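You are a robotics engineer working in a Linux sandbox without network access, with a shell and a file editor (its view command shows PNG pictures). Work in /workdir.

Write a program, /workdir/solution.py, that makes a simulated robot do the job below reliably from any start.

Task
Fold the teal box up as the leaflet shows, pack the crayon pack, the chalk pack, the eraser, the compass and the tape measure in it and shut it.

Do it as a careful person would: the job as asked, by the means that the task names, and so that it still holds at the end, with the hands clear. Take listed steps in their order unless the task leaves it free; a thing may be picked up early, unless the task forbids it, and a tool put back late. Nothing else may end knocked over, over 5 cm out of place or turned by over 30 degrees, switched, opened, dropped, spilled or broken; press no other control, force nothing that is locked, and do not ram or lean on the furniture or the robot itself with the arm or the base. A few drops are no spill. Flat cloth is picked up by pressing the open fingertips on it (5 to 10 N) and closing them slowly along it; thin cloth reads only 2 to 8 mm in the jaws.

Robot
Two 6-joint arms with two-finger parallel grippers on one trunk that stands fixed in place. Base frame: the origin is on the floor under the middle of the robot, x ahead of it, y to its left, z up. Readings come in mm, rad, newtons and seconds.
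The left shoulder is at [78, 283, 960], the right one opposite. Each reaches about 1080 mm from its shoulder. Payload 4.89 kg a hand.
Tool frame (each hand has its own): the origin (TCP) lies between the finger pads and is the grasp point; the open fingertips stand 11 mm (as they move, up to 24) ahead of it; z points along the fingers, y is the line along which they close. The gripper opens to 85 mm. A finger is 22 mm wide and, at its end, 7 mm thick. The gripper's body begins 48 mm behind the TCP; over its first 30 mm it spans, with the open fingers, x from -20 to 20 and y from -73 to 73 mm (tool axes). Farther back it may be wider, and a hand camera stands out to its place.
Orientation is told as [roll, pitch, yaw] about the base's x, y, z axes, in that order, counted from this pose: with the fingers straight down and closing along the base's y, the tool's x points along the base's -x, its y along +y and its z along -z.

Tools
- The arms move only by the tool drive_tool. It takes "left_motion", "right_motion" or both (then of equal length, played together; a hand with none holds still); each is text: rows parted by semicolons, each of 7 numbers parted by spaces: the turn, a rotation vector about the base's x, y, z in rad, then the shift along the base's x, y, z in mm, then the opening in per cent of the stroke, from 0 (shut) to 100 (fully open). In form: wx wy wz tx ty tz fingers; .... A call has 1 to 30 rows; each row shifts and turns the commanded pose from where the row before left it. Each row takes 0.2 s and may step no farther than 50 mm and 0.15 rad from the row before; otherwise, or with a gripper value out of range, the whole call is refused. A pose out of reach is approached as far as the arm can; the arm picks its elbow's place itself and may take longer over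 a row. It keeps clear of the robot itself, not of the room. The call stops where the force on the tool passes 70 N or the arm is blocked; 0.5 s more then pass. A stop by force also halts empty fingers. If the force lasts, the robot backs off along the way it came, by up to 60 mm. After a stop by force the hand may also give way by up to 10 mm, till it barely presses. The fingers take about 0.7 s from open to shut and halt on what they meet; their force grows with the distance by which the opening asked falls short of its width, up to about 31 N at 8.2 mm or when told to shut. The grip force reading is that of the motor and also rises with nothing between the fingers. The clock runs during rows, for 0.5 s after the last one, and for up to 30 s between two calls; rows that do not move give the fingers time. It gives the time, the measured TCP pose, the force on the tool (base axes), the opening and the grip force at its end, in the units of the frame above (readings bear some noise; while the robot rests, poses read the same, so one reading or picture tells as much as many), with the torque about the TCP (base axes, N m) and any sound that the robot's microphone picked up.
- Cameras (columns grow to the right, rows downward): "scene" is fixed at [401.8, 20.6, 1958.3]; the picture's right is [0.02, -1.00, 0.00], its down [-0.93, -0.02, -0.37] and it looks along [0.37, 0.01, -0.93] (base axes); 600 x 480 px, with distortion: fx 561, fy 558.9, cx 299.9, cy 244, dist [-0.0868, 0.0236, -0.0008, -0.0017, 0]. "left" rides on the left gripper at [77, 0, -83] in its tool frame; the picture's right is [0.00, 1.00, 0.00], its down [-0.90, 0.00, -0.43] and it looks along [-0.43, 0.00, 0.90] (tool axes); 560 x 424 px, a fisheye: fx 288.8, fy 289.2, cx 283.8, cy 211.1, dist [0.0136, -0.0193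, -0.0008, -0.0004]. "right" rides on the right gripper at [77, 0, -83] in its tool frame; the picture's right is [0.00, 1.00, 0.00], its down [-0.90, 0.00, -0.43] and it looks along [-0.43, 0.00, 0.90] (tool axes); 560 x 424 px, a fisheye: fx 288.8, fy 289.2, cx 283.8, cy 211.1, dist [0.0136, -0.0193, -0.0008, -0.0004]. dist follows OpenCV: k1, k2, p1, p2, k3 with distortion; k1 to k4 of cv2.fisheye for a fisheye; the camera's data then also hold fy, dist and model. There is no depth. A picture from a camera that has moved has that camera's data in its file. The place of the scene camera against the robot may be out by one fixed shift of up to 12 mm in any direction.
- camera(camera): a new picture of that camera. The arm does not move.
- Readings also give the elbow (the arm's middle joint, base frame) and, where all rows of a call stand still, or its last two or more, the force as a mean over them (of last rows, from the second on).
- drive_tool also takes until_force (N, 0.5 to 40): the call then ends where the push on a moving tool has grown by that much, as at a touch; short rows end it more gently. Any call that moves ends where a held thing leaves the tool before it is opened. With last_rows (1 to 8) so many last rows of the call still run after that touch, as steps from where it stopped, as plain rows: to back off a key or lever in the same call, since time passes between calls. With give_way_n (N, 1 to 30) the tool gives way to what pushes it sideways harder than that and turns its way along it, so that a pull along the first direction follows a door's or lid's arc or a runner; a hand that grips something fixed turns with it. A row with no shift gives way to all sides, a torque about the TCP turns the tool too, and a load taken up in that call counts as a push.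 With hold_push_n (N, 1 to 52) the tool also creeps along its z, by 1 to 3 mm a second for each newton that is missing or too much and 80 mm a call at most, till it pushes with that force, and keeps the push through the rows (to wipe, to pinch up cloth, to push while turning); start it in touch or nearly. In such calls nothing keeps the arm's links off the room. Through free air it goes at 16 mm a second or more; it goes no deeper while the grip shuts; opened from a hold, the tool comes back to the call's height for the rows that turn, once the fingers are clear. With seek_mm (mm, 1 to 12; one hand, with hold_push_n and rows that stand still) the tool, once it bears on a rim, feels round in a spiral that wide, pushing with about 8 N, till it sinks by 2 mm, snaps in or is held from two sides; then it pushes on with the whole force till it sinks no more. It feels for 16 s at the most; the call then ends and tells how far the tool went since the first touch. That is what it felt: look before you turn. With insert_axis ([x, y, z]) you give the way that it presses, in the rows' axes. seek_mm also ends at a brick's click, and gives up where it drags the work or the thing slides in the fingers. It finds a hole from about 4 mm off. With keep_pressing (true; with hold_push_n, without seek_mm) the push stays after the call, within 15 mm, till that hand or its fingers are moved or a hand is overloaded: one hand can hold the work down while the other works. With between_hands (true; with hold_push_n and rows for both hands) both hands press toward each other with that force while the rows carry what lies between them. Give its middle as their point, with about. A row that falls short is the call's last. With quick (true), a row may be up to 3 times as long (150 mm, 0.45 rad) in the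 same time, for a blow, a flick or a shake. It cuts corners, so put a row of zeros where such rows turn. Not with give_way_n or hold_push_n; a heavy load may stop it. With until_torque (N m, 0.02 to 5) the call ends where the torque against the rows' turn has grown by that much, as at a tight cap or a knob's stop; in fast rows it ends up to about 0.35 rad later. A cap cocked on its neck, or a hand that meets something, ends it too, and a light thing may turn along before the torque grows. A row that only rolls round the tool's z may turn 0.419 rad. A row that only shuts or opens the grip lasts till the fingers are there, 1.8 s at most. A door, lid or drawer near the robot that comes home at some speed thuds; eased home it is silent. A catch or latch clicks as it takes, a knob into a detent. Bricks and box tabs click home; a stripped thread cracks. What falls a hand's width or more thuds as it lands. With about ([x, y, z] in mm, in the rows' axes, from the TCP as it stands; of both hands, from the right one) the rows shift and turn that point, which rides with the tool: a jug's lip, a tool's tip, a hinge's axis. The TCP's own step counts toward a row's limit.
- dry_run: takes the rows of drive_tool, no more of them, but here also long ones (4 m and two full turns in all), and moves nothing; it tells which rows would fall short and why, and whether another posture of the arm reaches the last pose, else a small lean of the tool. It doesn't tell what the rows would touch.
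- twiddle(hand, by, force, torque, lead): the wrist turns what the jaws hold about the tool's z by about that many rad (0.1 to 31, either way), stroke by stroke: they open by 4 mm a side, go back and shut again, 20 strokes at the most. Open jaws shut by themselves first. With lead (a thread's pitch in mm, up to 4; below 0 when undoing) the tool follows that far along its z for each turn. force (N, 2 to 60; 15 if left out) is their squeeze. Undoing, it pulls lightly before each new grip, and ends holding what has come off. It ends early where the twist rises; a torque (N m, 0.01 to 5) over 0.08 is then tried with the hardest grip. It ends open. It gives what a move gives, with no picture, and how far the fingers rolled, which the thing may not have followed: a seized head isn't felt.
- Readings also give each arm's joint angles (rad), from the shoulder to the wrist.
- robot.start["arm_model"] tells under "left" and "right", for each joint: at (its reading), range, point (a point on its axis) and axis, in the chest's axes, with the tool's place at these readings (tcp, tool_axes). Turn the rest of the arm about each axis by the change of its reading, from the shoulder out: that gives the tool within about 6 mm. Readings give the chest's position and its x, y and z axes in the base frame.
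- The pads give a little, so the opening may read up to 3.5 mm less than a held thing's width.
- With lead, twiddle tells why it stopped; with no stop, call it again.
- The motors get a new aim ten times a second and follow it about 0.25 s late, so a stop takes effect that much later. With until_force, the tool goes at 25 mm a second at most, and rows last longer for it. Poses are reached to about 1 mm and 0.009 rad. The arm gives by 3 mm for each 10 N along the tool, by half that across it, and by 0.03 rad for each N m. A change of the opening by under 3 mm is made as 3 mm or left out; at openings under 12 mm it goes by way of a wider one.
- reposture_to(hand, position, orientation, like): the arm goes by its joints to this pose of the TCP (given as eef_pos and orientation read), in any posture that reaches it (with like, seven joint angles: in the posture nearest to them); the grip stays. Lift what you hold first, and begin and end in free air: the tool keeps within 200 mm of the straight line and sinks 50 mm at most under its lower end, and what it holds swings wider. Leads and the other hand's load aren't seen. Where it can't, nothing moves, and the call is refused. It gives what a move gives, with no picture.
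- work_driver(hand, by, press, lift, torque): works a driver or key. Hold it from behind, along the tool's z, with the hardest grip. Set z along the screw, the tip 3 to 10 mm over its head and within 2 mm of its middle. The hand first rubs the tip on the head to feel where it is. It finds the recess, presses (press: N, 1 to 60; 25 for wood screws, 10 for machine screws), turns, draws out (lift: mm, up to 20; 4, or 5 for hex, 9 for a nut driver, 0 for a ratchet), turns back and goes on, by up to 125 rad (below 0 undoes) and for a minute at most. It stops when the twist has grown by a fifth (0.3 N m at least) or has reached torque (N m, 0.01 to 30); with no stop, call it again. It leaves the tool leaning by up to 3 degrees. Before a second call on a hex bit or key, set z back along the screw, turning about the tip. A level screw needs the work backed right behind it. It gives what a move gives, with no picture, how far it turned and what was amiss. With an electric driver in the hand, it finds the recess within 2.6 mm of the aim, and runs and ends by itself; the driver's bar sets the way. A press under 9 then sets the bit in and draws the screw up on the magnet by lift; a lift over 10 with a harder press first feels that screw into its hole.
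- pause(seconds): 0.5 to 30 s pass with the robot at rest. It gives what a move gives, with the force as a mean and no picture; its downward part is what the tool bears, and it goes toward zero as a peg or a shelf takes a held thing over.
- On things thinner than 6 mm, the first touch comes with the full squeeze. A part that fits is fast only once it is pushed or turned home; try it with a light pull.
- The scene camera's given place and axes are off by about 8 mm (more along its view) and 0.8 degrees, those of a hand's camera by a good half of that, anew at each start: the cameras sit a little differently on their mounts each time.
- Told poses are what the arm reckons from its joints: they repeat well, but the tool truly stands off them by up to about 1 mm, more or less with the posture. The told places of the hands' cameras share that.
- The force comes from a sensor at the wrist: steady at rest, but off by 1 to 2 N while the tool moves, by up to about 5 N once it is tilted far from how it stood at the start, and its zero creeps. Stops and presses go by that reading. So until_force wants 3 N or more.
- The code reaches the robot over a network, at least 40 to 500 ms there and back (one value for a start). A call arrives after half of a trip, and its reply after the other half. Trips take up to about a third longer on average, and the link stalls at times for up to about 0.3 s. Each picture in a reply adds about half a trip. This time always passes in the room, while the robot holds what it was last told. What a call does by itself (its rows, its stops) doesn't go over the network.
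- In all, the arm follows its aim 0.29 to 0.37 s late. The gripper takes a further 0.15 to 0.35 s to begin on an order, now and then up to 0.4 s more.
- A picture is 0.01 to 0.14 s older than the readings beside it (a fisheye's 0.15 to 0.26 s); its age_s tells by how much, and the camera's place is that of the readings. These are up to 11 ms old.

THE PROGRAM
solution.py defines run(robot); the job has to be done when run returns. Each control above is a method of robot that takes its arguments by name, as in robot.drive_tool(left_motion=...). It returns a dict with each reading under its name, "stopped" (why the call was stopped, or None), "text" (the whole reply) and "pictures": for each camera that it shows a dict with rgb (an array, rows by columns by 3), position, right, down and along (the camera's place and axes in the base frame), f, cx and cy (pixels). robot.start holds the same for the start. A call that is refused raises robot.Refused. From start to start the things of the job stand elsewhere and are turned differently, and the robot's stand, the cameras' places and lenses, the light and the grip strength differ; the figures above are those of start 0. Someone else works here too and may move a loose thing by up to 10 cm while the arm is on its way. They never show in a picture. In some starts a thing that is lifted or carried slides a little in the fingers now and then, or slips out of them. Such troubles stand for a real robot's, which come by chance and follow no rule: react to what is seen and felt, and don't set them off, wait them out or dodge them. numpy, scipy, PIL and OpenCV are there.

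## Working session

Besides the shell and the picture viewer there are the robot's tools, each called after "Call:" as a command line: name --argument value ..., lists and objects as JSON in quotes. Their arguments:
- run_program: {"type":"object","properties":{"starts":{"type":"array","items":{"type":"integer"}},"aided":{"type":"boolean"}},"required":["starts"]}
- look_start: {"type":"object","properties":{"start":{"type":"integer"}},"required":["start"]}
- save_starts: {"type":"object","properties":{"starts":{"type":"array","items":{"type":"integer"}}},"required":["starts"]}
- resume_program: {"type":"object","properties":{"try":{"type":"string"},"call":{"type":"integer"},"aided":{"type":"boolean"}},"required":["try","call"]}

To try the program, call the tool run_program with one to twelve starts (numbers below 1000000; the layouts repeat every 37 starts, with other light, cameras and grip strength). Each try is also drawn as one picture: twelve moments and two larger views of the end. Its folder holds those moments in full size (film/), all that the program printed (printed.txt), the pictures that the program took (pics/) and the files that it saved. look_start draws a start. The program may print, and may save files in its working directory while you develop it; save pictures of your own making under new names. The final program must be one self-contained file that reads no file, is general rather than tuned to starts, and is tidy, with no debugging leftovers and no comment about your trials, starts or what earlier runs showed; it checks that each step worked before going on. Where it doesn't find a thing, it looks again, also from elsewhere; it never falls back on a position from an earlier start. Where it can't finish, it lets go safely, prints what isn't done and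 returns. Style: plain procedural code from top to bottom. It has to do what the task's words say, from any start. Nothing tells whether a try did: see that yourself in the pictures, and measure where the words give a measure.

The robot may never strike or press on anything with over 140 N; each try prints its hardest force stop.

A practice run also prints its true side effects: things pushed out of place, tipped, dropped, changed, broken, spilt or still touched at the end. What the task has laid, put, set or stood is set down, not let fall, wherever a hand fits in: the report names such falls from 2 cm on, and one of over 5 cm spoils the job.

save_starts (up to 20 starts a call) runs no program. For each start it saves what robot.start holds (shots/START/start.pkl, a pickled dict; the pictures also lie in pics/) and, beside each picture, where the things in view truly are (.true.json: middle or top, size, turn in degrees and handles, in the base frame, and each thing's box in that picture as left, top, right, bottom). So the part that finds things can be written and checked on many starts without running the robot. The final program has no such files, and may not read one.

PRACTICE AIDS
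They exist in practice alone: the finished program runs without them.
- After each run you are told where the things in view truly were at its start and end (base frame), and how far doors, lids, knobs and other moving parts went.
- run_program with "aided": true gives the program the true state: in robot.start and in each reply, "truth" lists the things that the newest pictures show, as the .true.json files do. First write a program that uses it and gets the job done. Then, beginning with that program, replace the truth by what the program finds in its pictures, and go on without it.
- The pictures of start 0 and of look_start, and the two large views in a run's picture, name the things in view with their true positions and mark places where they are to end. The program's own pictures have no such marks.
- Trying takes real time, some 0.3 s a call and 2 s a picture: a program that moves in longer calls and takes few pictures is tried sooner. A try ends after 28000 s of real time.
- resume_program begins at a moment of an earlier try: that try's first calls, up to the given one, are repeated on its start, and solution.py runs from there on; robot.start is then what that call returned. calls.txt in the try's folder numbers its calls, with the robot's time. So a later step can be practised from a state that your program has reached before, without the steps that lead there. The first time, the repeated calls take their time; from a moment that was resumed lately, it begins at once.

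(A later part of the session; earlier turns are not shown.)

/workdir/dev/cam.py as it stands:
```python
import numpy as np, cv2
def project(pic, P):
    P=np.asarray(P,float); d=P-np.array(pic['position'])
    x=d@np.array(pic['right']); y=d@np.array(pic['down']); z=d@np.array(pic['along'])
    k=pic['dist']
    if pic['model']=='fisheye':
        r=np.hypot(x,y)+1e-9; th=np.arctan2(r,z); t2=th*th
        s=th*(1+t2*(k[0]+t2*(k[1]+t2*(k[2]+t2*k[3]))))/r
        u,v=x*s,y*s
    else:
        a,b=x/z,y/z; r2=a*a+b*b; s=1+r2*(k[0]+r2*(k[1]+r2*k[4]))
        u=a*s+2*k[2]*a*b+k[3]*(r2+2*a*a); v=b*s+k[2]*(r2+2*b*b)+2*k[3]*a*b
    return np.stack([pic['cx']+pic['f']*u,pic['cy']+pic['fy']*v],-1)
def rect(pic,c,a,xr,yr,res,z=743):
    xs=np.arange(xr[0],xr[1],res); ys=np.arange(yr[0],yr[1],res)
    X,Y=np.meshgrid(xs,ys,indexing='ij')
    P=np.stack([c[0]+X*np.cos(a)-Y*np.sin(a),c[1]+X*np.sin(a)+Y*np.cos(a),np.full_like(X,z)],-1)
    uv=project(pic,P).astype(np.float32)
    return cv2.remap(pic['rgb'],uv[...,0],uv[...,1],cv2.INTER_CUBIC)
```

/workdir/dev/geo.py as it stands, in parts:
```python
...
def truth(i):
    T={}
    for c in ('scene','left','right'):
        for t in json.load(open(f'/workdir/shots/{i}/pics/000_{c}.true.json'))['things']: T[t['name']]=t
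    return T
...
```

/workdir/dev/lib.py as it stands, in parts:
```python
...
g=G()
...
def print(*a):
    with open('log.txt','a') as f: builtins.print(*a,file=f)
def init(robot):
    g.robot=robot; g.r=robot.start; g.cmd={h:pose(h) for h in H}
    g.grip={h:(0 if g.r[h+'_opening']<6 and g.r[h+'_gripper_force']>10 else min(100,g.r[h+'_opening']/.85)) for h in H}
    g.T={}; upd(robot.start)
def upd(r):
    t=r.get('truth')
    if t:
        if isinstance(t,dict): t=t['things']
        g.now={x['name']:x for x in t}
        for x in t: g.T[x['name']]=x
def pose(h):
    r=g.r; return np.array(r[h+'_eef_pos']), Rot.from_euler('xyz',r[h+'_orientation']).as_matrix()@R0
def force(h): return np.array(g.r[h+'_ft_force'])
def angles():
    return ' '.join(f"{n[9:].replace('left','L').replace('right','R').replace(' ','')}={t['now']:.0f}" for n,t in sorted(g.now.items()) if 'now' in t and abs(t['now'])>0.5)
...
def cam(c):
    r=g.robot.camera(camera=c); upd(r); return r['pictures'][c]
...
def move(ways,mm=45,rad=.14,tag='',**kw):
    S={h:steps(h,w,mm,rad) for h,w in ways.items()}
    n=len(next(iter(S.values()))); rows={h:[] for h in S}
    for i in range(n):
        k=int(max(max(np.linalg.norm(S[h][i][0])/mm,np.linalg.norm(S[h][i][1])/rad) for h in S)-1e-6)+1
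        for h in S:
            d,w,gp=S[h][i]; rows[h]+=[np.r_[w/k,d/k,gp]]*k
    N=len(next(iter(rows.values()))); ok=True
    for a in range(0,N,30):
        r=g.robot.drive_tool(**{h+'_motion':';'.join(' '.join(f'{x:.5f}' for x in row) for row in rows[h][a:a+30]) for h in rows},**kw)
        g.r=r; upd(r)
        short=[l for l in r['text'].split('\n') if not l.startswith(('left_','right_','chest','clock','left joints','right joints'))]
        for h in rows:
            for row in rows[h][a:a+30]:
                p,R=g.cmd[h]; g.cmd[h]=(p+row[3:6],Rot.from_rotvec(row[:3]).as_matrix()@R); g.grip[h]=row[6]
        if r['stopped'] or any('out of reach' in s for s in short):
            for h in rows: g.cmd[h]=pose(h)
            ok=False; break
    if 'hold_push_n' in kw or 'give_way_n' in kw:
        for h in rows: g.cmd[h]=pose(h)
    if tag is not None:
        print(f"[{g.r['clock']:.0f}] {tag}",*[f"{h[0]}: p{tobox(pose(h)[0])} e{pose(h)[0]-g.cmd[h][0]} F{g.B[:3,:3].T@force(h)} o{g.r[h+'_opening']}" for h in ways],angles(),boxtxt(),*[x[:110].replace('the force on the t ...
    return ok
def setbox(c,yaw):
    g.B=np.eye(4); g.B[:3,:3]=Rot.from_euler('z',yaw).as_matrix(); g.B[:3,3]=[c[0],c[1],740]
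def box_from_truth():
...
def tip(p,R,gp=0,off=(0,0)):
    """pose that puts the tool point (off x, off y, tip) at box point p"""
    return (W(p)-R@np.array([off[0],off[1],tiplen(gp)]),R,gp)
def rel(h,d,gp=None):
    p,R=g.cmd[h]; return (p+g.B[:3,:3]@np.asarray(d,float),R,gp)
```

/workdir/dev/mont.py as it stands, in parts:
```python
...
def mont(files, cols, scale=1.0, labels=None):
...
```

```bash
cd /workdir; cat > dev/kin.py <<'E'
import numpy as np, pickle
from scipy.spatial.transform import Rotation as Rot
AM=pickle.load(open('/workdir/shots/3/start.pkl','rb'))['arm_model']
R0=np.diag([-1.,1,-1]); D=np.pi/180
IDX=[0,1,3,4,5,6]
def rotm(a,t):
    K=np.array([[0,-a[2],a[1]],[a[2],0,-a[0]],[-a[1],a[0],0]]); return np.eye(3)+np.sin(t)*K+(1-np.cos(t))*K@K
def fk(h,q):
    m=AM[h]; R=np.eye(3); t=np.array([0,0,960.]); pts=[];ax=[]
    for k,i in enumerate(IDX):
        a=np.array(m['axis'][i]); a/=np.linalg.norm(a); p=np.array(m['point'][i])
        pts.append(R@p+t); ax.append(R@a)
        Q=rotm(a,q[k]-m['at'][i]); t=t+R@(p-Q@p); R=R@Q
    return R@np.array(m['tcp'])+t, R@np.array(m['tool_axes']).T, np.array(pts), np.array(ax)
def ik(h,p,R,q0=None):
    m=AM[h]; lo,hi=np.array(m['range'])[IDX].T
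    q=np.array(m['at'])[IDX] if q0 is None else q0.copy()
    for it in range(80):
        p1,R1,pts,ax=fk(h,q); e=np.r_[(p-p1)/300,Rot.from_matrix(R@R1.T).as_rotvec()]
        if np.linalg.norm(e)<1e-4: break
        J=np.r_[np.cross(ax,p1-pts).T/300,ax.T]
        dq=J.T@np.linalg.solve(J@J.T+1e-3*np.eye(6),e); dq*=min(1,.3/np.abs(dq).max()); q=np.clip(q+dq,lo,hi)
    return q,np.linalg.norm(e)*300
def ori(yaw=0,lean=(0,0)):
    return Rot.from_rotvec(np.array([-lean[1],lean[0],0])*D).as_matrix()@Rot.from_euler('z',yaw*D).as_matrix()@R0
if __name__=='__main__':
    for lean in [(0,0),(0,-15),(0,-30),(0,-45),(-10,-30),(-15,0),(-30,0),(15,0),(0,15)]:
        R=ori(0,lean); row=[]
        for y in (-300,-200,-100,0,100,200,300):
            q=None;best=0
            for x in range(600,1200,10):
                q,e=ik('right',np.array([x,y,740.])-R[:,2]*24,R,q)
                if e>1 or q[2]<.25: break
                best=x
            row.append(best)
        print(lean,row)
E
python3 dev/kin.py
cat > dev/edge.py <<'E'
import sys; sys.path.insert(0,'dev')
from cam import *; from geo import truth; import pickle
for i in range(37):
    s=pickle.load(open(f'shots/{i}/start.pkl','rb')); b=truth(i)['teal box']
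    im=cv2.GaussianBlur(rect(s['pictures']['scene'],(0,0),0,(500.,780),(-400.,600),2,740).astype(np.float32),(0,0),1)
    l=np.log(im+10); d=(l[3:]-l[:-3]); sat=d[...,0]-d[...,2]
    best=[]
    for sl in np.arange(-.05,.051,.005):
        M=np.float32([[1,0,0],[sl,1,-sl*200]]); w=cv2.warpAffine(sat,M,sat.shape[::-1],flags=cv2.WARP_INVERSE_MAP|cv2.INTER_LINEAR)
        sc=np.clip(w,-.1,.1).mean(1); best.append((sc.max(),500+2*sc.argmax()+3,sl))
    m=max(best); print(i,b['centre'][:2],b['yaw'],'edge',m[1],round(m[2],3),round(float(m[0]),3),'d',b['centre'][0]-m[1], end=' | ' if i%2==0 else '\n')
E
python3 dev/edge.py
```

```text
(0, 0) [970, 950, 920, 870, 810, 730, 630]
(0, -15) [970, 960, 940, 910, 860, 790, 700]
(0, -30) [970, 970, 960, 930, 890, 830, 760]
(0, -45) [970, 970, 970, 940, 910, 860, 790]
(-10, -30) [1020, 1010, 1000, 970, 930, 870, 790]
(-15, 0) [1030, 1010, 980, 940, 880, 800, 690]
(-30, 0) [1090, 1070, 1040, 990, 930, 850, 750]
(15, 0) [890, 870, 840, 800, 740, 660, 0]
(0, 15) [950, 930, 890, 830, 760, 660, 0]
0 [842.0, 27.0] 31.0 edge 705 0.01 0.047 d 137.0 | 1 [757.0, 161.0] 167.0 edge 571 -0.005 0.059 d 186.0
2 [796.0, -122.0] -6.0 edge 621 0.05 0.051 d 175.0 | 3 [812.0, -67.0] 0.0 edge 627 0.015 0.079 d 185.0
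4 [782.0, 26.0] -7.0 edge 589 -0.005 0.083 d 193.0 | 5 [760.0, -59.0] 6.0 edge 593 -0.015 0.044 d 167.0
6 [793.0, -40.0] 23.0 edge 645 -0.005 0.06 d 148.0 | 7 [772.0, 40.0] -3.0 edge 591 -0.01 0.093 d 181.0
8 [794.0, 39.0] -5.0 edge 587 -0.0 0.086 d 207.0 | 9 [775.0, 50.0] 7.0 edge 597 -0.0 0.084 d 178.0
10 [833.0, 74.0] 21.0 edge 629 -0.01 0.062 d 204.0 | 11 [760.0, -20.0] -9.0 edge 579 -0.0 0.09 d 181.0
12 [758.0, -63.0] -2.0 edge 577 0.005 0.063 d 181.0 | 13 [802.0, -86.0] -15.0 edge 623 -0.005 0.077 d 179.0
14 [767.0, 144.0] -9.0 edge 593 0.015 0.092 d 174.0 | 15 [772.0, -36.0] 18.0 edge 615 0.03 0.068 d 157.0
16 [803.0, -35.0] 0.0 edge 587 -0.0 0.089 d 216.0 | 17 [825.0, -159.0] 18.0 edge 629 -0.015 0.056 d 196.0
18 [818.0, -98.0] 3.0 edge 645 0.005 0.074 d 173.0 | 19 [792.0, -95.0] 18.0 edge 653 0.01 0.053 d 139.0
20 [773.0, 2.0] 6.0 edge 581 0.015 0.065 d 192.0 | 21 [806.0, -56.0] 18.0 edge 629 0.005 0.053 d 177.0
22 [753.0, 11.0] 3.0 edge 601 0.005 0.094 d 152.0 | 23 [810.0, 6.0] 1.0 edge 603 -0.01 0.083 d 207.0
24 [758.0, -58.0] 17.0 edge 567 -0.01 0.06 d 191.0 | 25 [801.0, -75.0] -9.0 edge 589 -0.005 0.077 d 212.0
26 [759.0, -25.0] -1.0 edge 591 -0.02 0.09 d 168.0 | 27 [758.0, -26.0] 5.0 edge 565 0.005 0.087 d 193.0
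28 [788.0, -39.0] 24.0 edge 627 -0.01 0.043 d 161.0 | 29 [806.0, -138.0] 6.0 edge 581 -0.01 0.076 d 225.0
30 [814.0, 27.0] -9.0 edge 621 -0.01 0.097 d 193.0 | 31 [784.0, 133.0] 21.0 edge 571 0.005 0.056 d 213.0
32 [764.0, -13.0] 16.0 edge 569 -0.0 0.06 d 195.0 | 33 [750.0, 15.0] 18.0 edge 591 -0.005 0.054 d 159.0
34 [789.0, 53.0] 1.0 edge 593 0.005 0.07 d 196.0 | 35 [828.0, -48.0] 29.0 edge 633 -0.0 0.079 d 195.0
36 [750.0, -34.0] 6.0 edge 563 0.01 0.057 d 187.0 | 
```

```bash
cd /workdir; cat > dev/st.py <<'E'
from lib import *
Z=np.array([0,0,1.]); U=np.array([1.,0,0]); V=np.array([0,1.,0])
L,R='left','right'
def lean(h,a,du=0,yaw=0): return ori(yaw,(du,a if h==L else -a))
def corner(p,Rm,dirs,gp=0):
    """pose with the shut fingertip reaching just to box point p along each of dirs (orthogonal)"""
    Rb=g.B[:3,:3].T@Rm; p=np.array(p,float)
    for n in dirs:
        n=np.asarray(n,float); p=p-n*(11*abs(n@Rb[:,0])+6*abs(n@Rb[:,1]))
    return tip(p,Rm,gp)
def up(h,z=110):
    p,Rm=g.cmd[h]; p=p.copy(); p[2]=max(p[2],740+z); return (p,Rm)
def hold(h,u,v,F=45,a=30,du=0):
    Rm=lean(h,a,du)
    move({h:[up(h),corner((u,v,90),Rm,[-Z]),corner((u,v,5),Rm,[-Z])]},tag=None)
    move({h:[g.cmd[h]]*6},hold_push_n=F,keep_pressing=True,insert_axis=[0,0,-1],tag='hold')
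def wait(s):
    if s>=.5: g.r=g.robot.pause(seconds=s); upd(g.r)
def arcpt(H0,out,Lp,th,Rm,pre=0,h=7):
    c,s=np.cos(th*D),np.sin(th*D)
    if th<=60: a,z=Lp*c+1.5*s-pre,max(.5,1.5+Lp*s-1.5*c-h)
    else: r=Lp-8; a,z=r*c+1.5*s+max(0,c)*8,1.5+r*s-1.5*c
    return corner(H0+out*a+Z*z,Rm,[-out,-Z])
def crack(h,H0,out,Lp,Rm,F=22,th=33):
    H0=np.array(H0,float)
    move({h:[up(h),corner(H0+out*(Lp+5)+Z*80,Rm,[-out,-Z]),corner(H0+out*(Lp+5)+Z*4,Rm,[-out,-Z])]},tag=None)
    move({h:[rel(h,(0,0,-8))]},mm=2,until_force=4,tag='table')
    move({h:[rel(h,-out*5-Z*.7)]},tag=None)
    p0=g.cmd[h][0]; Bm=g.B[:3,:3]
    way=[g.cmd[h]]*5+[(p0+Bm@(-out*Lp*(1-np.cos(t*D))+Z*(Lp*np.sin(t*D)+2)),Rm) for t in np.linspace(th/6,th,6)]
    move({h:way},hold_push_n=F,insert_axis=list(Bm@-out),tag='crack')
    move({h:[rel(h,out*4-Z*5),corner(H0+out*(Lp+5)+Z*8,Rm,[-out,-Z]),corner(H0+out*(Lp+4)+Z*.5,Rm,[-out,-Z])]},tag='released')
def bend(h,H0,out,Lp,Rm,over,dwell,th0=8):
    H0=np.array(H0,float)
    ths=list(np.arange(th0,60,6))+list(np.linspace(60,over,9))
    move({h:[arcpt(H0,out,Lp,t,Rm,pre=3) for t in ths]},tag='bent')
    wait(dwell); print('  dwelt',angles(),force(h))
    move({h:[arcpt(H0,out,Lp,t,Rm) for t in np.linspace(over,65,5)]+[up(h,100)]*0},tag=None)
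    move({h:[up(h,100)]},tag='free')
def ear(h,su,sv,over,dwell,Rm,z=26,r=42):
    H0=np.array([su*101.3,-75 if sv<0 else 71.5,z])
    def at(t,rr=r):
        d=sv*V*np.cos(t*D)-su*U*np.sin(t*D); n=-sv*V*np.sin(t*D)-su*U*np.cos(t*D)
        return corner(H0+d*rr-n*1.5,Rm,[n])
    s=at(-22)
    move({h:[up(h),(s[0]+Z*70,Rm,0),s]},tag=None)
    move({h:[at(t) for t in np.linspace(-10,over,14)]},tag='ear')
    wait(dwell); print('  dwelt',angles())
    move({h:[at(t) for t in np.linspace(over,60,5)]},tag=None)
    move({h:[up(h,100)]},tag='free')
def drag(c,yaw):
    way={}; pts={R:(0,-40),L:(0,215)}
    for h in H:
        Rm=lean(h,20); way[h]=[up(h),corner((*pts[h],60),Rm,[-Z]),corner((*pts[h],6),Rm,[-Z]),corner((*pts[h],0),Rm,[-Z])]
    move(way,tag='dragdown')
    c0=g.B[:2,3].copy(); y0=np.arctan2(g.B[1,0],g.B[0,0]); way={h:[] for h in H}
    for t in np.linspace(0,1,13)[1:]:
        setbox(c0+(np.array(c)-c0)*t,y0+(yaw-y0)*t)
        for h in H: way[h].append(corner((*pts[h],0),lean(h,20),[-Z]))
    move(way,tag='dragged')
    move({h:[up(h,150)] for h in H},tag=None)
def relook():
    g.T={}; cam('scene'); box_from_truth()
E
cat > solution.py <<'E'
import sys; sys.path.insert(0,'/workdir/dev')
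from st import *
def run(robot):
    init(robot); box_from_truth()
    drag((732,-50),0); relook()
    hold(L,-10,15)
    Rm=lean(R,25)
    crack(R,(101.3,-15,0),U,49,Rm); 
    bend(R,(101.3,-15,0),U,49,Rm,139,15); relook()
    H0=np.array((-101.3,-15,0))
    move({R:[corner(H0-U*56+Z*80,Rm,[U,-Z]),corner(H0-U*56-Z*6,Rm,[U,-Z]),corner(H0-U*45-Z*6,Rm,[U,-Z])]},tag='near')
    bend(R,H0,-U,49,Rm,139,15,th0=15); relook()
    ear(R,-1,-1,145,2,lean(R,8)); ear(R,1,-1,145,2,lean(R,8)); relook()
    move({L:[up(L,150)]},tag=None)
    hold(R,0,-15,25); relook()
    ear(L,-1,1,145,2,lean(L,8)); ear(L,1,1,145,2,lean(L,8)); relook()
    move({R:[up(R,150)]},tag='end');relook()
E
```

```text
(no output)
```

Call:
run_program --starts '[3]' --aided true

```text
start 3: the program ran to its end; ended at 133 s after 50 calls; force stops 0; side effects: none; picture: runs/012_start3/film.png
truly, at the start (base frame, mm): teal box middle [812.0, -67.0, 741.0], turned 0.0 degrees; crayon pack middle [844.0, 332.0, 749.0], turned 158.0 degrees; teal box inside top [812.0, -66.0, 743.0], turned 0.0 degrees; chalk pack middle [738.0, 352.0, 750.0], turned -94.0 degrees; eraser middle [911.0, -321.0, 748.0], turned -29.0 degrees; compass middle [814.0, -328.0, 748.0], turned 69.0 degrees; tape measure middle [950.0, -482.0, 749.0], turned -7.0 degrees; teal box left lid wing middle [698.0, 132.0, 741.0], turned to 0.0 degrees (shut 90.0, open 0.0); teal box left back ear middle [687.0, 33.0, 741.0], turned to 0.0 degrees (shut 90.0, open 0.0); teal box left front ear middle [686.0, -169.0, 741.0], turned to -0.0 degrees (shut 90.0, open 0.0); teal box inner wall middle [811.0, -223.0, 741.0], turned to -0.0 degrees (shut 90.0, open 0.0); teal box wall top middle [811.0, -196.0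, 741.0], turned to -0.0 degrees (shut 90.0, open 0.0); teal box left side middle [686.0, -67.0, 741.0], turned to 0.0 degrees (shut 90.0, open 0.0); teal box front wall middle [811.0, -168.0, 741.0], turned to -0.0 degrees (shut 90.0, open 0.0); teal box lid middle [813.0, 129.0, 741.0], turned to 0.0 degrees (shut 90.0, open 0.0); teal box lid flap middle [813.0, 220.0, 741.0], turned to 0.0 degrees (shut 90.0, open 0.0)
truly, at the end (base frame, mm): teal box middle [762.0, -56.0, 741.0], turned 0.0 degrees; crayon pack middle [844.0, 332.0, 749.0], turned 158.0 degrees; teal box inside top [762.0, -54.0, 743.0], turned 0.0 degrees; chalk pack middle [738.0, 352.0, 750.0], turned -94.0 degrees; eraser middle [911.0, -321.0, 748.0], turned -29.0 degrees; compass middle [814.0, -328.0, 748.0], turned 69.0 degrees; tape measure middle [950.0, -482.0, 749.0], turned -7.0 degrees; teal box right back ear middle [846.0, 25.0, 772.0], turned to 73.9 degrees (shut 90.0, open 0.0); teal box back wall middle [762.0, 45.0, 742.0], turned to 0.1 degrees (shut 90.0, open 0.0); teal box right lid wing middle [877.0, 144.0, 742.0], turned to 0.1 degrees (shut 90.0, open 0.0); teal box right side middle [871.0, -56.0, 765.0], turned to 72.3 degrees (shut 90.0, open 0.0); teal box lid middle [761.0, 140.0, 742.0], turned to -0.1 degrees (shut 90.0, open 0.0); teal box left front ear middle [681.0, -135.0, 773.0], turned to 78.8 degrees (shut 90.0, open 0.0); teal box right front ear middle [844.0, -135.0, 773.0], turned to 77.6 degrees (shut 90.0, open 0.0); teal box front wall middle [763.0, -157.0, 742.0], turned to 0.0 degrees (shut 90.0, open 0.0); teal box left side middle [654.0, -57.0, 765.0], turned to 72.6 degrees (shut 90.0, open 0.0)
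truly, parts that move: teal box left lid wing turns from 90 (shut) to 0 (open) degrees: 0 at the start, 0 to 0.1 on the way, 0.1 at the end; teal box left back ear turns from 90 (shut) to 0 (open) degrees: 0 at the start, -2.5 to 141.3 on the way, 72.2 at the end; teal box left front ear turns from 90 (shut) to 0 (open) degrees: -0 at the start, -2.5 to 140.1 on the way, 78.8 at the end; teal box inner wall turns from 90 (shut) to 0 (open) degrees: -0 at the start, -0 to -0 on the way, -0 at the end; teal box wall top turns from 90 (shut) to 0 (open) degrees: -0 at the start, -0 to -0 on the way, -0 at the end; teal box left side turns from 90 (shut) to 0 (open) degrees: 0 at the start, 0 to 135.6 on the way, 72.6 at the end; teal box front wall turns from 90 (shut) to 0 (open) degrees: -0 at the start, -0 to -0 on the way, 0 at the end; teal box lid turns from 90 (shut) to 0 (open) degrees: 0 at the start, -0.1 to 0 on the way, -0.1 at the end
```

```bash
cd /workdir; cat $(ls -d runs/* | tail -1)/log.txt
```

```text
box [811.7 -65.9] -0.3010133200056649 11
[3] dragdown l: p[  0.  223.5  27.1] e[0.1 0.1 2. ] F[-0.8 -0.   4.3] o0.0 r: p[ -0.  -48.4  27. ] e[-0.  -0.   1.9] F[-0.2  0.5  3.3] o0.0  box [812.0, -67.0, 741.0] 0.0 t0
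[6] dragged l: p[  1.  222.8  26.9] e[ 1.  -0.6  1.8] F[2.4 0.8 5. ] o0.0 r: p[  0.5 -49.3  27.1] e[ 0.5 -0.9  2. ] F[ 2.9 -1.2  3.8] o0.0  box [759.0, -56.0, 741.0] 0.0 t0
box [758.5 -54. ] 0.3386545544449174 11
[13] hold l: p[-9.5 27.2 24.5] e[0. 0. 0.] F[-11.8   4.7  43.8] o0.0  box [759.0, -56.0, 741.0] 0.0 t0
[18] table r: p[166.2 -25.3  24.1] e[0. 0. 0.] F[ 0.8  0.9 -0.7] o0.0  box [759.0, -56.0, 741.0] 0.0 t0 stopped in row 4 (right hand): the force on the tool changed by as much as was asked; the 
[23] crack r: p[147.3 -25.3  52. ] e[0. 0. 0.] F[ 0.8  0.7 -0.9] o0.0 Rside=7 box [759.0, -56.0, 741.0] 0.0 t0
[24] released r: p[164.9 -25.5  25.4] e[-0.4 -0.1  0.2] F[1.  1.1 0.2] o0.0 Rside=7 box [759.0, -56.0, 741.0] 0.0 t0
[29] bent r: p[ 83.4 -25.1  56.3] e[1.1 0.3 2. ] F[ 4.  -0.2  1.7] o0.0 Rbackear=-1 Rfrontear=-1 Rside=135 box [759.0, -56.0, 741.0] 0.0 t0
  dwelt Rbackear=-2 Rfrontear=-2 Rside=135 [4.  0.1 1.5]
[47] free r: p[134.3 -24.9 100.1] e[-0.1  0.5  0.1] F[ 0.5  0.6 -0.8] o0.0 Rbackear=-1 Rfrontear=-1 Rside=80 box [760.0, -56.0, 741.0] 0.0 t0
box [759.6 -54.7] 0.3000183864653631 9
[51] near r: p[-159.5  -24.5   17.9] e[-2.3  0.8 -0.8] F[-7.5 -0.3  0.2] o0.0 Rbackear=-1 Rside=80 box [760.0, -56.0, 741.0] 0.0 t0
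[55] bent r: p[-82.6 -24.6  55.1] e[-0.3  0.7  0.8] F[-2.2  0.6  3.4] o0.0 Lbackear=-1 Lfrontear=-1 Lside=135 Rbackear=-1 Rside=80 box [760.0, -56.0, 741.0] 0.0 t0
  dwelt Lbackear=-2 Lfrontear=-2 Lside=136 Rbackear=-1 Rside=80 [-1.1  0.2  2.8]
[74] free r: p[-133.9  -25.5   99.7] e[ 0.4 -0.1 -0.3] F[ 1.   0.4 -1. ] o0.0 Lbackear=-1 Lfrontear=-1 Lside=81 Rbackear=-1 Rside=80 box [761.0, -56.0, 741.0] 0.0 t0
box [760.7 -54.8] 0.38610693839719407 8
[80] ear r: p[-65.9 -51.4  49.7] e[-0.1  0.6 -0.6] F[ 0.9 -0.8  0. ] o0.0 Lbackear=-1 Lfrontear=140 Lside=80 Rbackear=-1 Rside=80 box [761.0, -56.0, 741.0] 0.0 t0
  dwelt Lbackear=-1 Lfrontear=140 Lside=79 Rbackear=-1 Rside=80
[86] free r: p[ -70.5 -110.    99.8] e[ 0.5 -0.1 -0.2] F[ 0.6  0.1 -0.6] o0.0 Lbackear=-1 Lfrontear=79 Lside=78 Rbackear=-1 Rside=80 box [761.0, -56.0, 741.0] 0.0 t0
[92] ear r: p[ 66.1 -52.4  50.8] e[ 0.3 -0.4  0.5] F[ 0.3 -0.4  0. ] o0.0 Lbackear=-1 Lfrontear=79 Lside=78 Rfrontear=138 Rside=79 box [761.0, -56.0, 741.0] 0.0 t0
  dwelt Lbackear=-1 Lfrontear=79 Lside=78 Rfrontear=138 Rside=78
[98] free r: p[  70.7 -110.6  100.5] e[-0.3 -0.6  0.5] F[ 0.6 -0.  -0.6] o0.0 Lbackear=-1 Lfrontear=79 Lside=78 Rfrontear=78 Rside=77 box [761.0, -56.0, 741.0] 0.0 t0
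box [761.3 -54.8] 0.3083190870465917 8
[105] hold r: p[ -0.1 -27.6  24.6] e[0. 0. 0.] F[-6.8 -0.6 25.8] o0.0 Lbackear=-1 Lfrontear=79 Lside=78 Rfrontear=78 Rside=77 box [762.0, -56.0, 741.0] 0.0 t0
box [761.6 -54.5] 0.24254561568404692 8
[113] ear l: p[-65.6  48.4  27.9] e[  0.2  -0.1 -22.4] F[0.2 1.  0.3] o0.0 Lbackear=141 Lfrontear=79 Lside=80 Rfrontear=78 Rside=77 box [762.0, -56.0, 741.0] 0.0 t0
  dwelt Lbackear=141 Lfrontear=79 Lside=80 Rfrontear=78 Rside=77
[119] free l: p[-70.6 106.1  77.2] e[  0.4  -0.3 -22.8] F[ 0.2  0.1 -0.6] o0.0 Lbackear=72 Lfrontear=79 Lside=73 Rfrontear=78 Rside=77 box [762.0, -56.0, 741.0] 0.0 t0
[125] ear l: p[65.6 48.  27.9] e[ -0.2  -0.5 -22.4] F[-0.4  2.   1.4] o0.0 Lfrontear=79 Lside=73 Rbackear=142 Rfrontear=78 Rside=82 box [762.0, -56.0, 741.0] 0.0 t0
  dwelt Lfrontear=79 Lside=73 Rbackear=142 Rfrontear=78 Rside=82
[131] free l: p[ 71.3 105.8  77.4] e[  0.3  -0.6 -22.6] F[ 0.3  0.1 -0.2] o0.0 Lfrontear=79 Lside=73 Rbackear=74 Rfrontear=78 Rside=72 box [762.0, -56.0, 741.0] 0.0 t0
box [762.3 -54.4] 0.41151006897956244 8
[133] end r: p[ -1.3 -28.3 137.2] e[ -0.2  -0.3 -12.8] F[ 1.1  0.3 -1.4] o0.0 Lfrontear=79 Lside=73 Rbackear=74 Rfrontear=78 Rside=72 box [762.0, -56.0, 741.0] 0.0 t0
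box [762.3 -54.4] 0.3323262321742724 8
```

```bash
cd /workdir; cat > dev/zoom.py <<'E'
import sys,glob,json; sys.path.insert(0,'/workdir/dev')
from cam import *; from mont import mont
# usage: zoom.py run cols pattern... ; scene pictures are cropped round (x,y)
run=sorted(glob.glob('/workdir/runs/'+sys.argv[1]+'*'))[-1]; cols=int(sys.argv[2]); fs=[]
for p in sys.argv[3:]:
    if p.startswith('-'): fs+=sorted(glob.glob(run+'/pics/*.png'))[int(p):]
    else: fs+=sorted(glob.glob(run+'/'+('' if '/' in p else 'pics/')+p+'*.png'))
ims=[]
for f in fs:
    im=cv2.imread(f)
    if im.shape[1]==600:
        c=json.load(open(run+'/pics/000_scene.json')); u,v=project(c,[740,20,770]).astype(int)
        u=min(max(u,140),460); v=min(max(v,106),374)
        im=cv2.resize(im[v-106:v+106,u-140:u+140],None,fx=2,fy=2,interpolation=cv2.INTER_CUBIC)
    ims.append(np.clip(255*(im/255.)**.75,0,255).astype(np.uint8))
cv2.imwrite('/workdir/v/a.png',mont(ims,cols,1,[f.split('/')[-1][:-4] for f in fs]))
E
python3 dev/zoom.py 012 3 -6; tail -3 runs/012_start3/calls.txt
```

```text
48 131.2 s camera
49 132.9 s drive_tool
50 133.2 s camera
```

View /workdir/v/a.png

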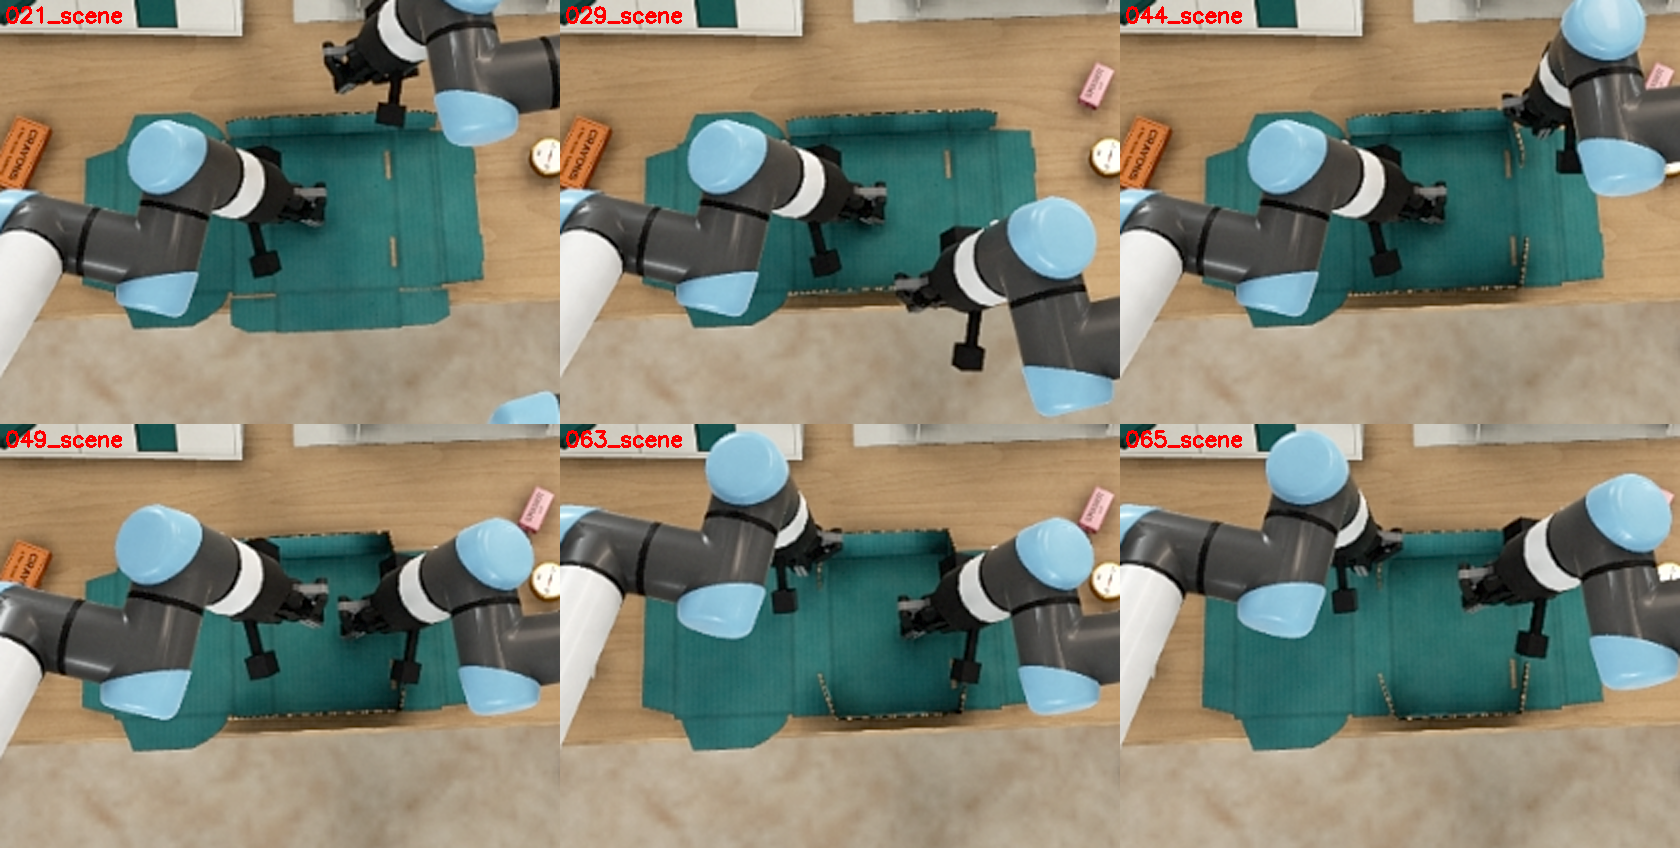

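```bash
cd /workdir; python3 - <<'E'
s=open('dev/lib.py').read()
s=s.replace("""    if 'hold_push_n' in kw or""","""    for h in rows:
        if np.linalg.norm(pose(h)[0]-g.cmd[h][0])>3 and np.linalg.norm(force(h))<3 and kw.get('sync',True): g.cmd[h]=(pose(h)[0],g.cmd[h][1])
    if 'hold_push_n' in kw or""")
open('dev/lib.py','w').write(s)
s=open('dev/st.py').read()
s+='''
def park(h,z=150):
    move({h:[up(h,z)]},tag=None)
    p,Rm=g.cmd[h]; v=330 if h==L else -230
    move({h:[tip((-20,v,z),lean(h,10))]},tag=None)
'''
open('dev/st.py','w').write(s)
E
cat > solution.py <<'E'
import sys; sys.path.insert(0,'/workdir/dev')
from st import *
def run(robot):
    init(robot); setbox((762.3,-54.4),.35*D)
    move({R:[tip((0,-200,130),lean(R,0))],L:[tip((0,100,130),lean(L,30))]},tag=None); relook()
    hold(L,0,45,35,a=35)
    Rm=lean(R,0); H0=np.array((0,-78.2,0))
    crack(R,H0,-V,99.8,Rm,F=13,th=40); relook()
    move({R:[arcpt(H0,-V,99.8,t,Rm,pre=3,h=9) for t in range(8,61,6)]},tag='60')
    def at(t,r): return corner(H0-V*(r*np.cos(t*D)+1.5)+Z*(1.5+r*np.sin(t*D)),Rm,[V,-Z])
    move({R:[at(t,86) for t in (65,72,80)]},tag='80')
    move({R:[at(t,86) for t in (90,)]},tag='90');relook()
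    def top(t,r): return corner(np.array([0,-76+r*np.sin(t*D)-1.5*np.cos(t*D),50+r*np.cos(t*D)+3*np.sin(t*D)]),Rm,[V,-Z])
    for t in (15,30,45,60,75,90,105):
        move({R:[top(t-7,37),top(t,37)]},tag=f'top{t}')
    relook(); cam('right')
E
```

```text
(no output)
```

Call:
resume_program --try "012_start3" --call 50 --aided true

```text
start 3: the program ran to its end; ended at 167 s after 23 calls; force stops 0; side effects: kit box is still touched; picture: runs/013_start3/film.png
truly, at the start (base frame, mm): teal box middle [812.0, -67.0, 741.0], turned 0.0 degrees; crayon pack middle [844.0, 332.0, 749.0], turned 158.0 degrees; teal box inside top [812.0, -66.0, 743.0], turned 0.0 degrees; chalk pack middle [738.0, 352.0, 750.0], turned -94.0 degrees; eraser middle [911.0, -321.0, 748.0], turned -29.0 degrees; compass middle [814.0, -328.0, 748.0], turned 69.0 degrees; tape measure middle [950.0, -482.0, 749.0], turned -7.0 degrees; teal box left lid wing middle [698.0, 132.0, 741.0], turned to 0.0 degrees (shut 90.0, open 0.0); teal box left back ear middle [687.0, 33.0, 741.0], turned to 0.0 degrees (shut 90.0, open 0.0); teal box left front ear middle [686.0, -169.0, 741.0], turned to -0.0 degrees (shut 90.0, open 0.0); teal box inner wall middle [811.0, -223.0, 741.0], turned to -0.0 degrees (shut 90.0, open 0.0); teal box wall top middle [811.0, -196.0, 741.0], turned to -0.0 degrees (shut 90.0, open 0.0); teal box left side middle [686.0, -67.0, 741.0], turned to 0.0 degrees (shut 90.0, open 0.0); teal box front wall middle [811.0, -168.0, 741.0], turned to -0.0 degrees (shut 90.0, open 0.0); teal box lid middle [813.0, 129.0, 741.0], turned to 0.0 degrees (shut 90.0, open 0.0); teal box lid flap middle [813.0, 220.0, 741.0], turned to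 0.0 degrees (shut 90.0, open 0.0)
truly, at the end (base frame, mm): teal box middle [764.0, -56.0, 741.0], turned 0.0 degrees; crayon pack middle [844.0, 332.0, 749.0], turned 158.0 degrees; teal box inside top [764.0, -54.0, 743.0], turned 0.0 degrees; chalk pack middle [738.0, 352.0, 750.0], turned -94.0 degrees; eraser middle [911.0, -321.0, 748.0], turned -29.0 degrees; compass middle [814.0, -328.0, 748.0], turned 69.0 degrees; tape measure middle [950.0, -482.0, 749.0], turned -7.0 degrees; teal box back wall middle [763.0, 45.0, 741.0], turned to 0.2 degrees (shut 90.0, open 0.0); teal box right back ear middle [847.0, 25.0, 772.0], turned to 73.9 degrees (shut 90.0, open 0.0); teal box front wall middle [764.0, -157.0, 742.0], turned to 0.4 degrees (shut 90.0, open 0.0); teal box left back ear middle [679.0, 25.0, 772.0], turned to 72.2 degrees (shut 90.0, open 0.0); teal box right front ear middle [846.0, -135.0, 773.0], turned to 77.5 degrees (shut 90.0, open 0.0); teal box left front ear middle [683.0, -135.0, 773.0], turned to 78.7 degrees (shut 90.0, open 0.0); teal box wall top middle [764.0, -184.0, 742.0], turned to 0.0 degrees (shut 90.0, open 0.0); teal box right side middle [873.0, -56.0, 764.0], turned to 72.3 degrees (shut 90.0, open 0.0); teal box left side middle [655.0, -56.0, 765.0], turned to 72.6 degrees (shut 90.0, open 0.0)
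truly, parts that move: teal box left lid wing turns from 90 (shut) to 0 (open) degrees: 0 at the start, 0 to 0.1 on the way, 0.1 at the end; teal box left back ear turns from 90 (shut) to 0 (open) degrees: 0 at the start, -2.5 to 141.3 on the way, 72.2 at the end; teal box left front ear turns from 90 (shut) to 0 (open) degrees: -0 at the start, -2.5 to 140.1 on the way, 78.7 at the end; teal box inner wall turns from 90 (shut) to 0 (open) degrees: -0 at the start, -0.1 to -0 on the way, -0.1 at the end; teal box wall top turns from 90 (shut) to 0 (open) degrees: -0 at the start, -0 to -0 on the way, 0 at the end; teal box left side turns from 90 (shut) to 0 (open) degrees: 0 at the start, 0 to 135.6 on the way, 72.6 at the end; teal box front wall turns from 90 (shut) to 0 (open) degrees: -0 at the start, -0 to 0.5 on the way, 0.4 at the end; teal box lid turns from 90 (shut) to 0 (open) degrees: 0 at the start, -0.1 to 0 on the way, -0.1 at the end
```

```bash
cd /workdir; cat $(ls -d runs/* | tail -1)/log.txt; python3 dev/zoom.py 013 3 -5
```

```text
box [762.3 -54.3] 0.27469111086704817 7
[140] hold l: p[ 0.7 59.3 24.2] e[0. 0. 0.] F[-8.7  2.  34.9] o0.0 Lbackear=72 Lfrontear=79 Lside=73 Rbackear=74 Rfrontear=78 Rside=72 box [763.0, -56.0, 741.0] 0.0 t0
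[144] table r: p[  -0.1 -189.    24.5] e[0. 0. 0.] F[0.  0.  1.6] o0.0 Lbackear=72 Lfrontear=79 Lside=73 Rbackear=74 Rside=72 box [763.0, -56.0, 741.0] 0.0 t0 stopped in row 4 (right hand): the force on the tool changed by as much as was asked; the 
[148] crack r: p[  -0.5 -160.4   89.9] e[0. 0. 0.] F[ 0.3 -0.4  0. ] o0.0 Lbackear=72 Lfrontear=79 Lside=73 Rbackear=74 Rside=72 box [763.0, -56.0, 741.0] 0.0 t0
[151] released r: p[   0.6 -187.6   25.4] e[0.6 0.4 0.4] F[ 0.1 -0.2 -0.1] o0.0 Lbackear=72 Lfrontear=79 Lside=73 Rbackear=74 Rside=72 box [763.0, -56.0, 741.0] 0.0 t0
box [763.4 -54.6] 0.20624965657360583 8
[154] 60 r: p[   0.5 -137.8   99.6] e[0.5 0.4 0.7] F[ 0.2  0.1 -0.2] o0.0 Lbackear=72 Lfrontear=79 Rbackear=74 Rfrontear=78 Rside=72 box [763.0, -56.0, 741.0] 0.0 t0
[155] 80 r: p[   0.6 -100.2  111. ] e[0.6 0.4 0.3] F[ 0.1 -0.4 -0.3] o0.0 Lbackear=72 Lfrontear=79 Rbackear=74 Rfrontear=78 Rside=72 box [763.0, -56.0, 741.0] 0.0 t0
[156] 90 r: p[  1.4 -85.9 111.9] e[ 1.4 -0.2 -0.1] F[ 0.4 -0.5 -0.3] o0.0 Lbackear=72 Lfrontear=79 Lside=73 Rbackear=74 Rfrontear=78 Rside=72 box [763.0, -56.0, 741.0] 0.0 t0
box [763.4 -54.5] 0.1862628374728616 7
[158] top15 r: p[  0.5 -74.2 111.3] e[ 0.5 -0.3  0.3] F[ 0.2 -0.1 -0.2] o0.0 Lbackear=72 Lfrontear=79 Lside=73 Rbackear=74 Rfrontear=78 Rside=72 box [763.0, -56.0, 741.0] 0.0 t0
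[160] top30 r: p[  0.6 -65.1 108.8] e[ 0.6 -0.3  0.8] F[ 0.5 -0.2  0. ] o0.0 Lbackear=72 Lfrontear=79 Lside=73 Rbackear=74 Rfrontear=78 Rside=72 box [764.0, -56.0, 741.0] 0.0 t0
[161] top45 r: p[  0.6 -57.2 103. ] e[ 0.6 -0.3  0.2] F[ 0.6 -0.3 -0.3] o0.0 Lbackear=72 Lfrontear=79 Lside=73 Rbackear=74 Rfrontear=78 Rside=72 box [764.0, -56.0, 741.0] 0.0 t0
[162] top60 r: p[  0.4 -51.1  96.1] e[ 0.4 -0.4  0.5] F[ 0.8 -0.3  0. ] o0.0 Lbackear=72 Lfrontear=79 Lside=73 Rbackear=74 Rfrontear=78 Rside=72 box [764.0, -56.0, 741.0] 0.0 t0
[163] top75 r: p[  0.1 -47.   87.4] e[ 0.1 -0.3  0.4] F[ 0.5 -0.1  0.2] o0.0 Lbackear=72 Lfrontear=79 Lside=73 Rbackear=74 Rfrontear=78 Rside=72 box [764.0, -56.0, 741.0] 0.0 t0
[165] top90 r: p[  1.  -45.2  77.4] e[ 1.  -0.2 -0.1] F[ 0.8 -0.1  0.2] o0.0 Lbackear=72 Lfrontear=79 Lside=73 Rbackear=74 Rfrontear=78 Rside=72 box [764.0, -56.0, 741.0] 0.0 t0
[166] top105 r: p[  1.1 -46.3  68.2] e[ 1.1 -0.4  0.4] F[ 0.3 -0.   0.1] o0.0 Lbackear=72 Lfrontear=79 Lside=73 Rbackear=74 Rfrontear=78 Rside=72 box [764.0, -56.0, 741.0] 0.0 t0
box [763.7 -54.5] 0.14010498835469504 7
Traceback (most recent call last):
  File "/workdir/dev/zoom.py", line 12, in <module>
    c=json.load(open(run+'/pics/000_scene.json')); u,v=project(c,[740,20,770]).astype(int)
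                ~~~~^^^^^^^^^^^^^^^^^^^^^^^^^^^^
FileNotFoundError: [Errno 2] No such file or directory: '/workdir/runs/013_start3/pics/000_scene.json'
```

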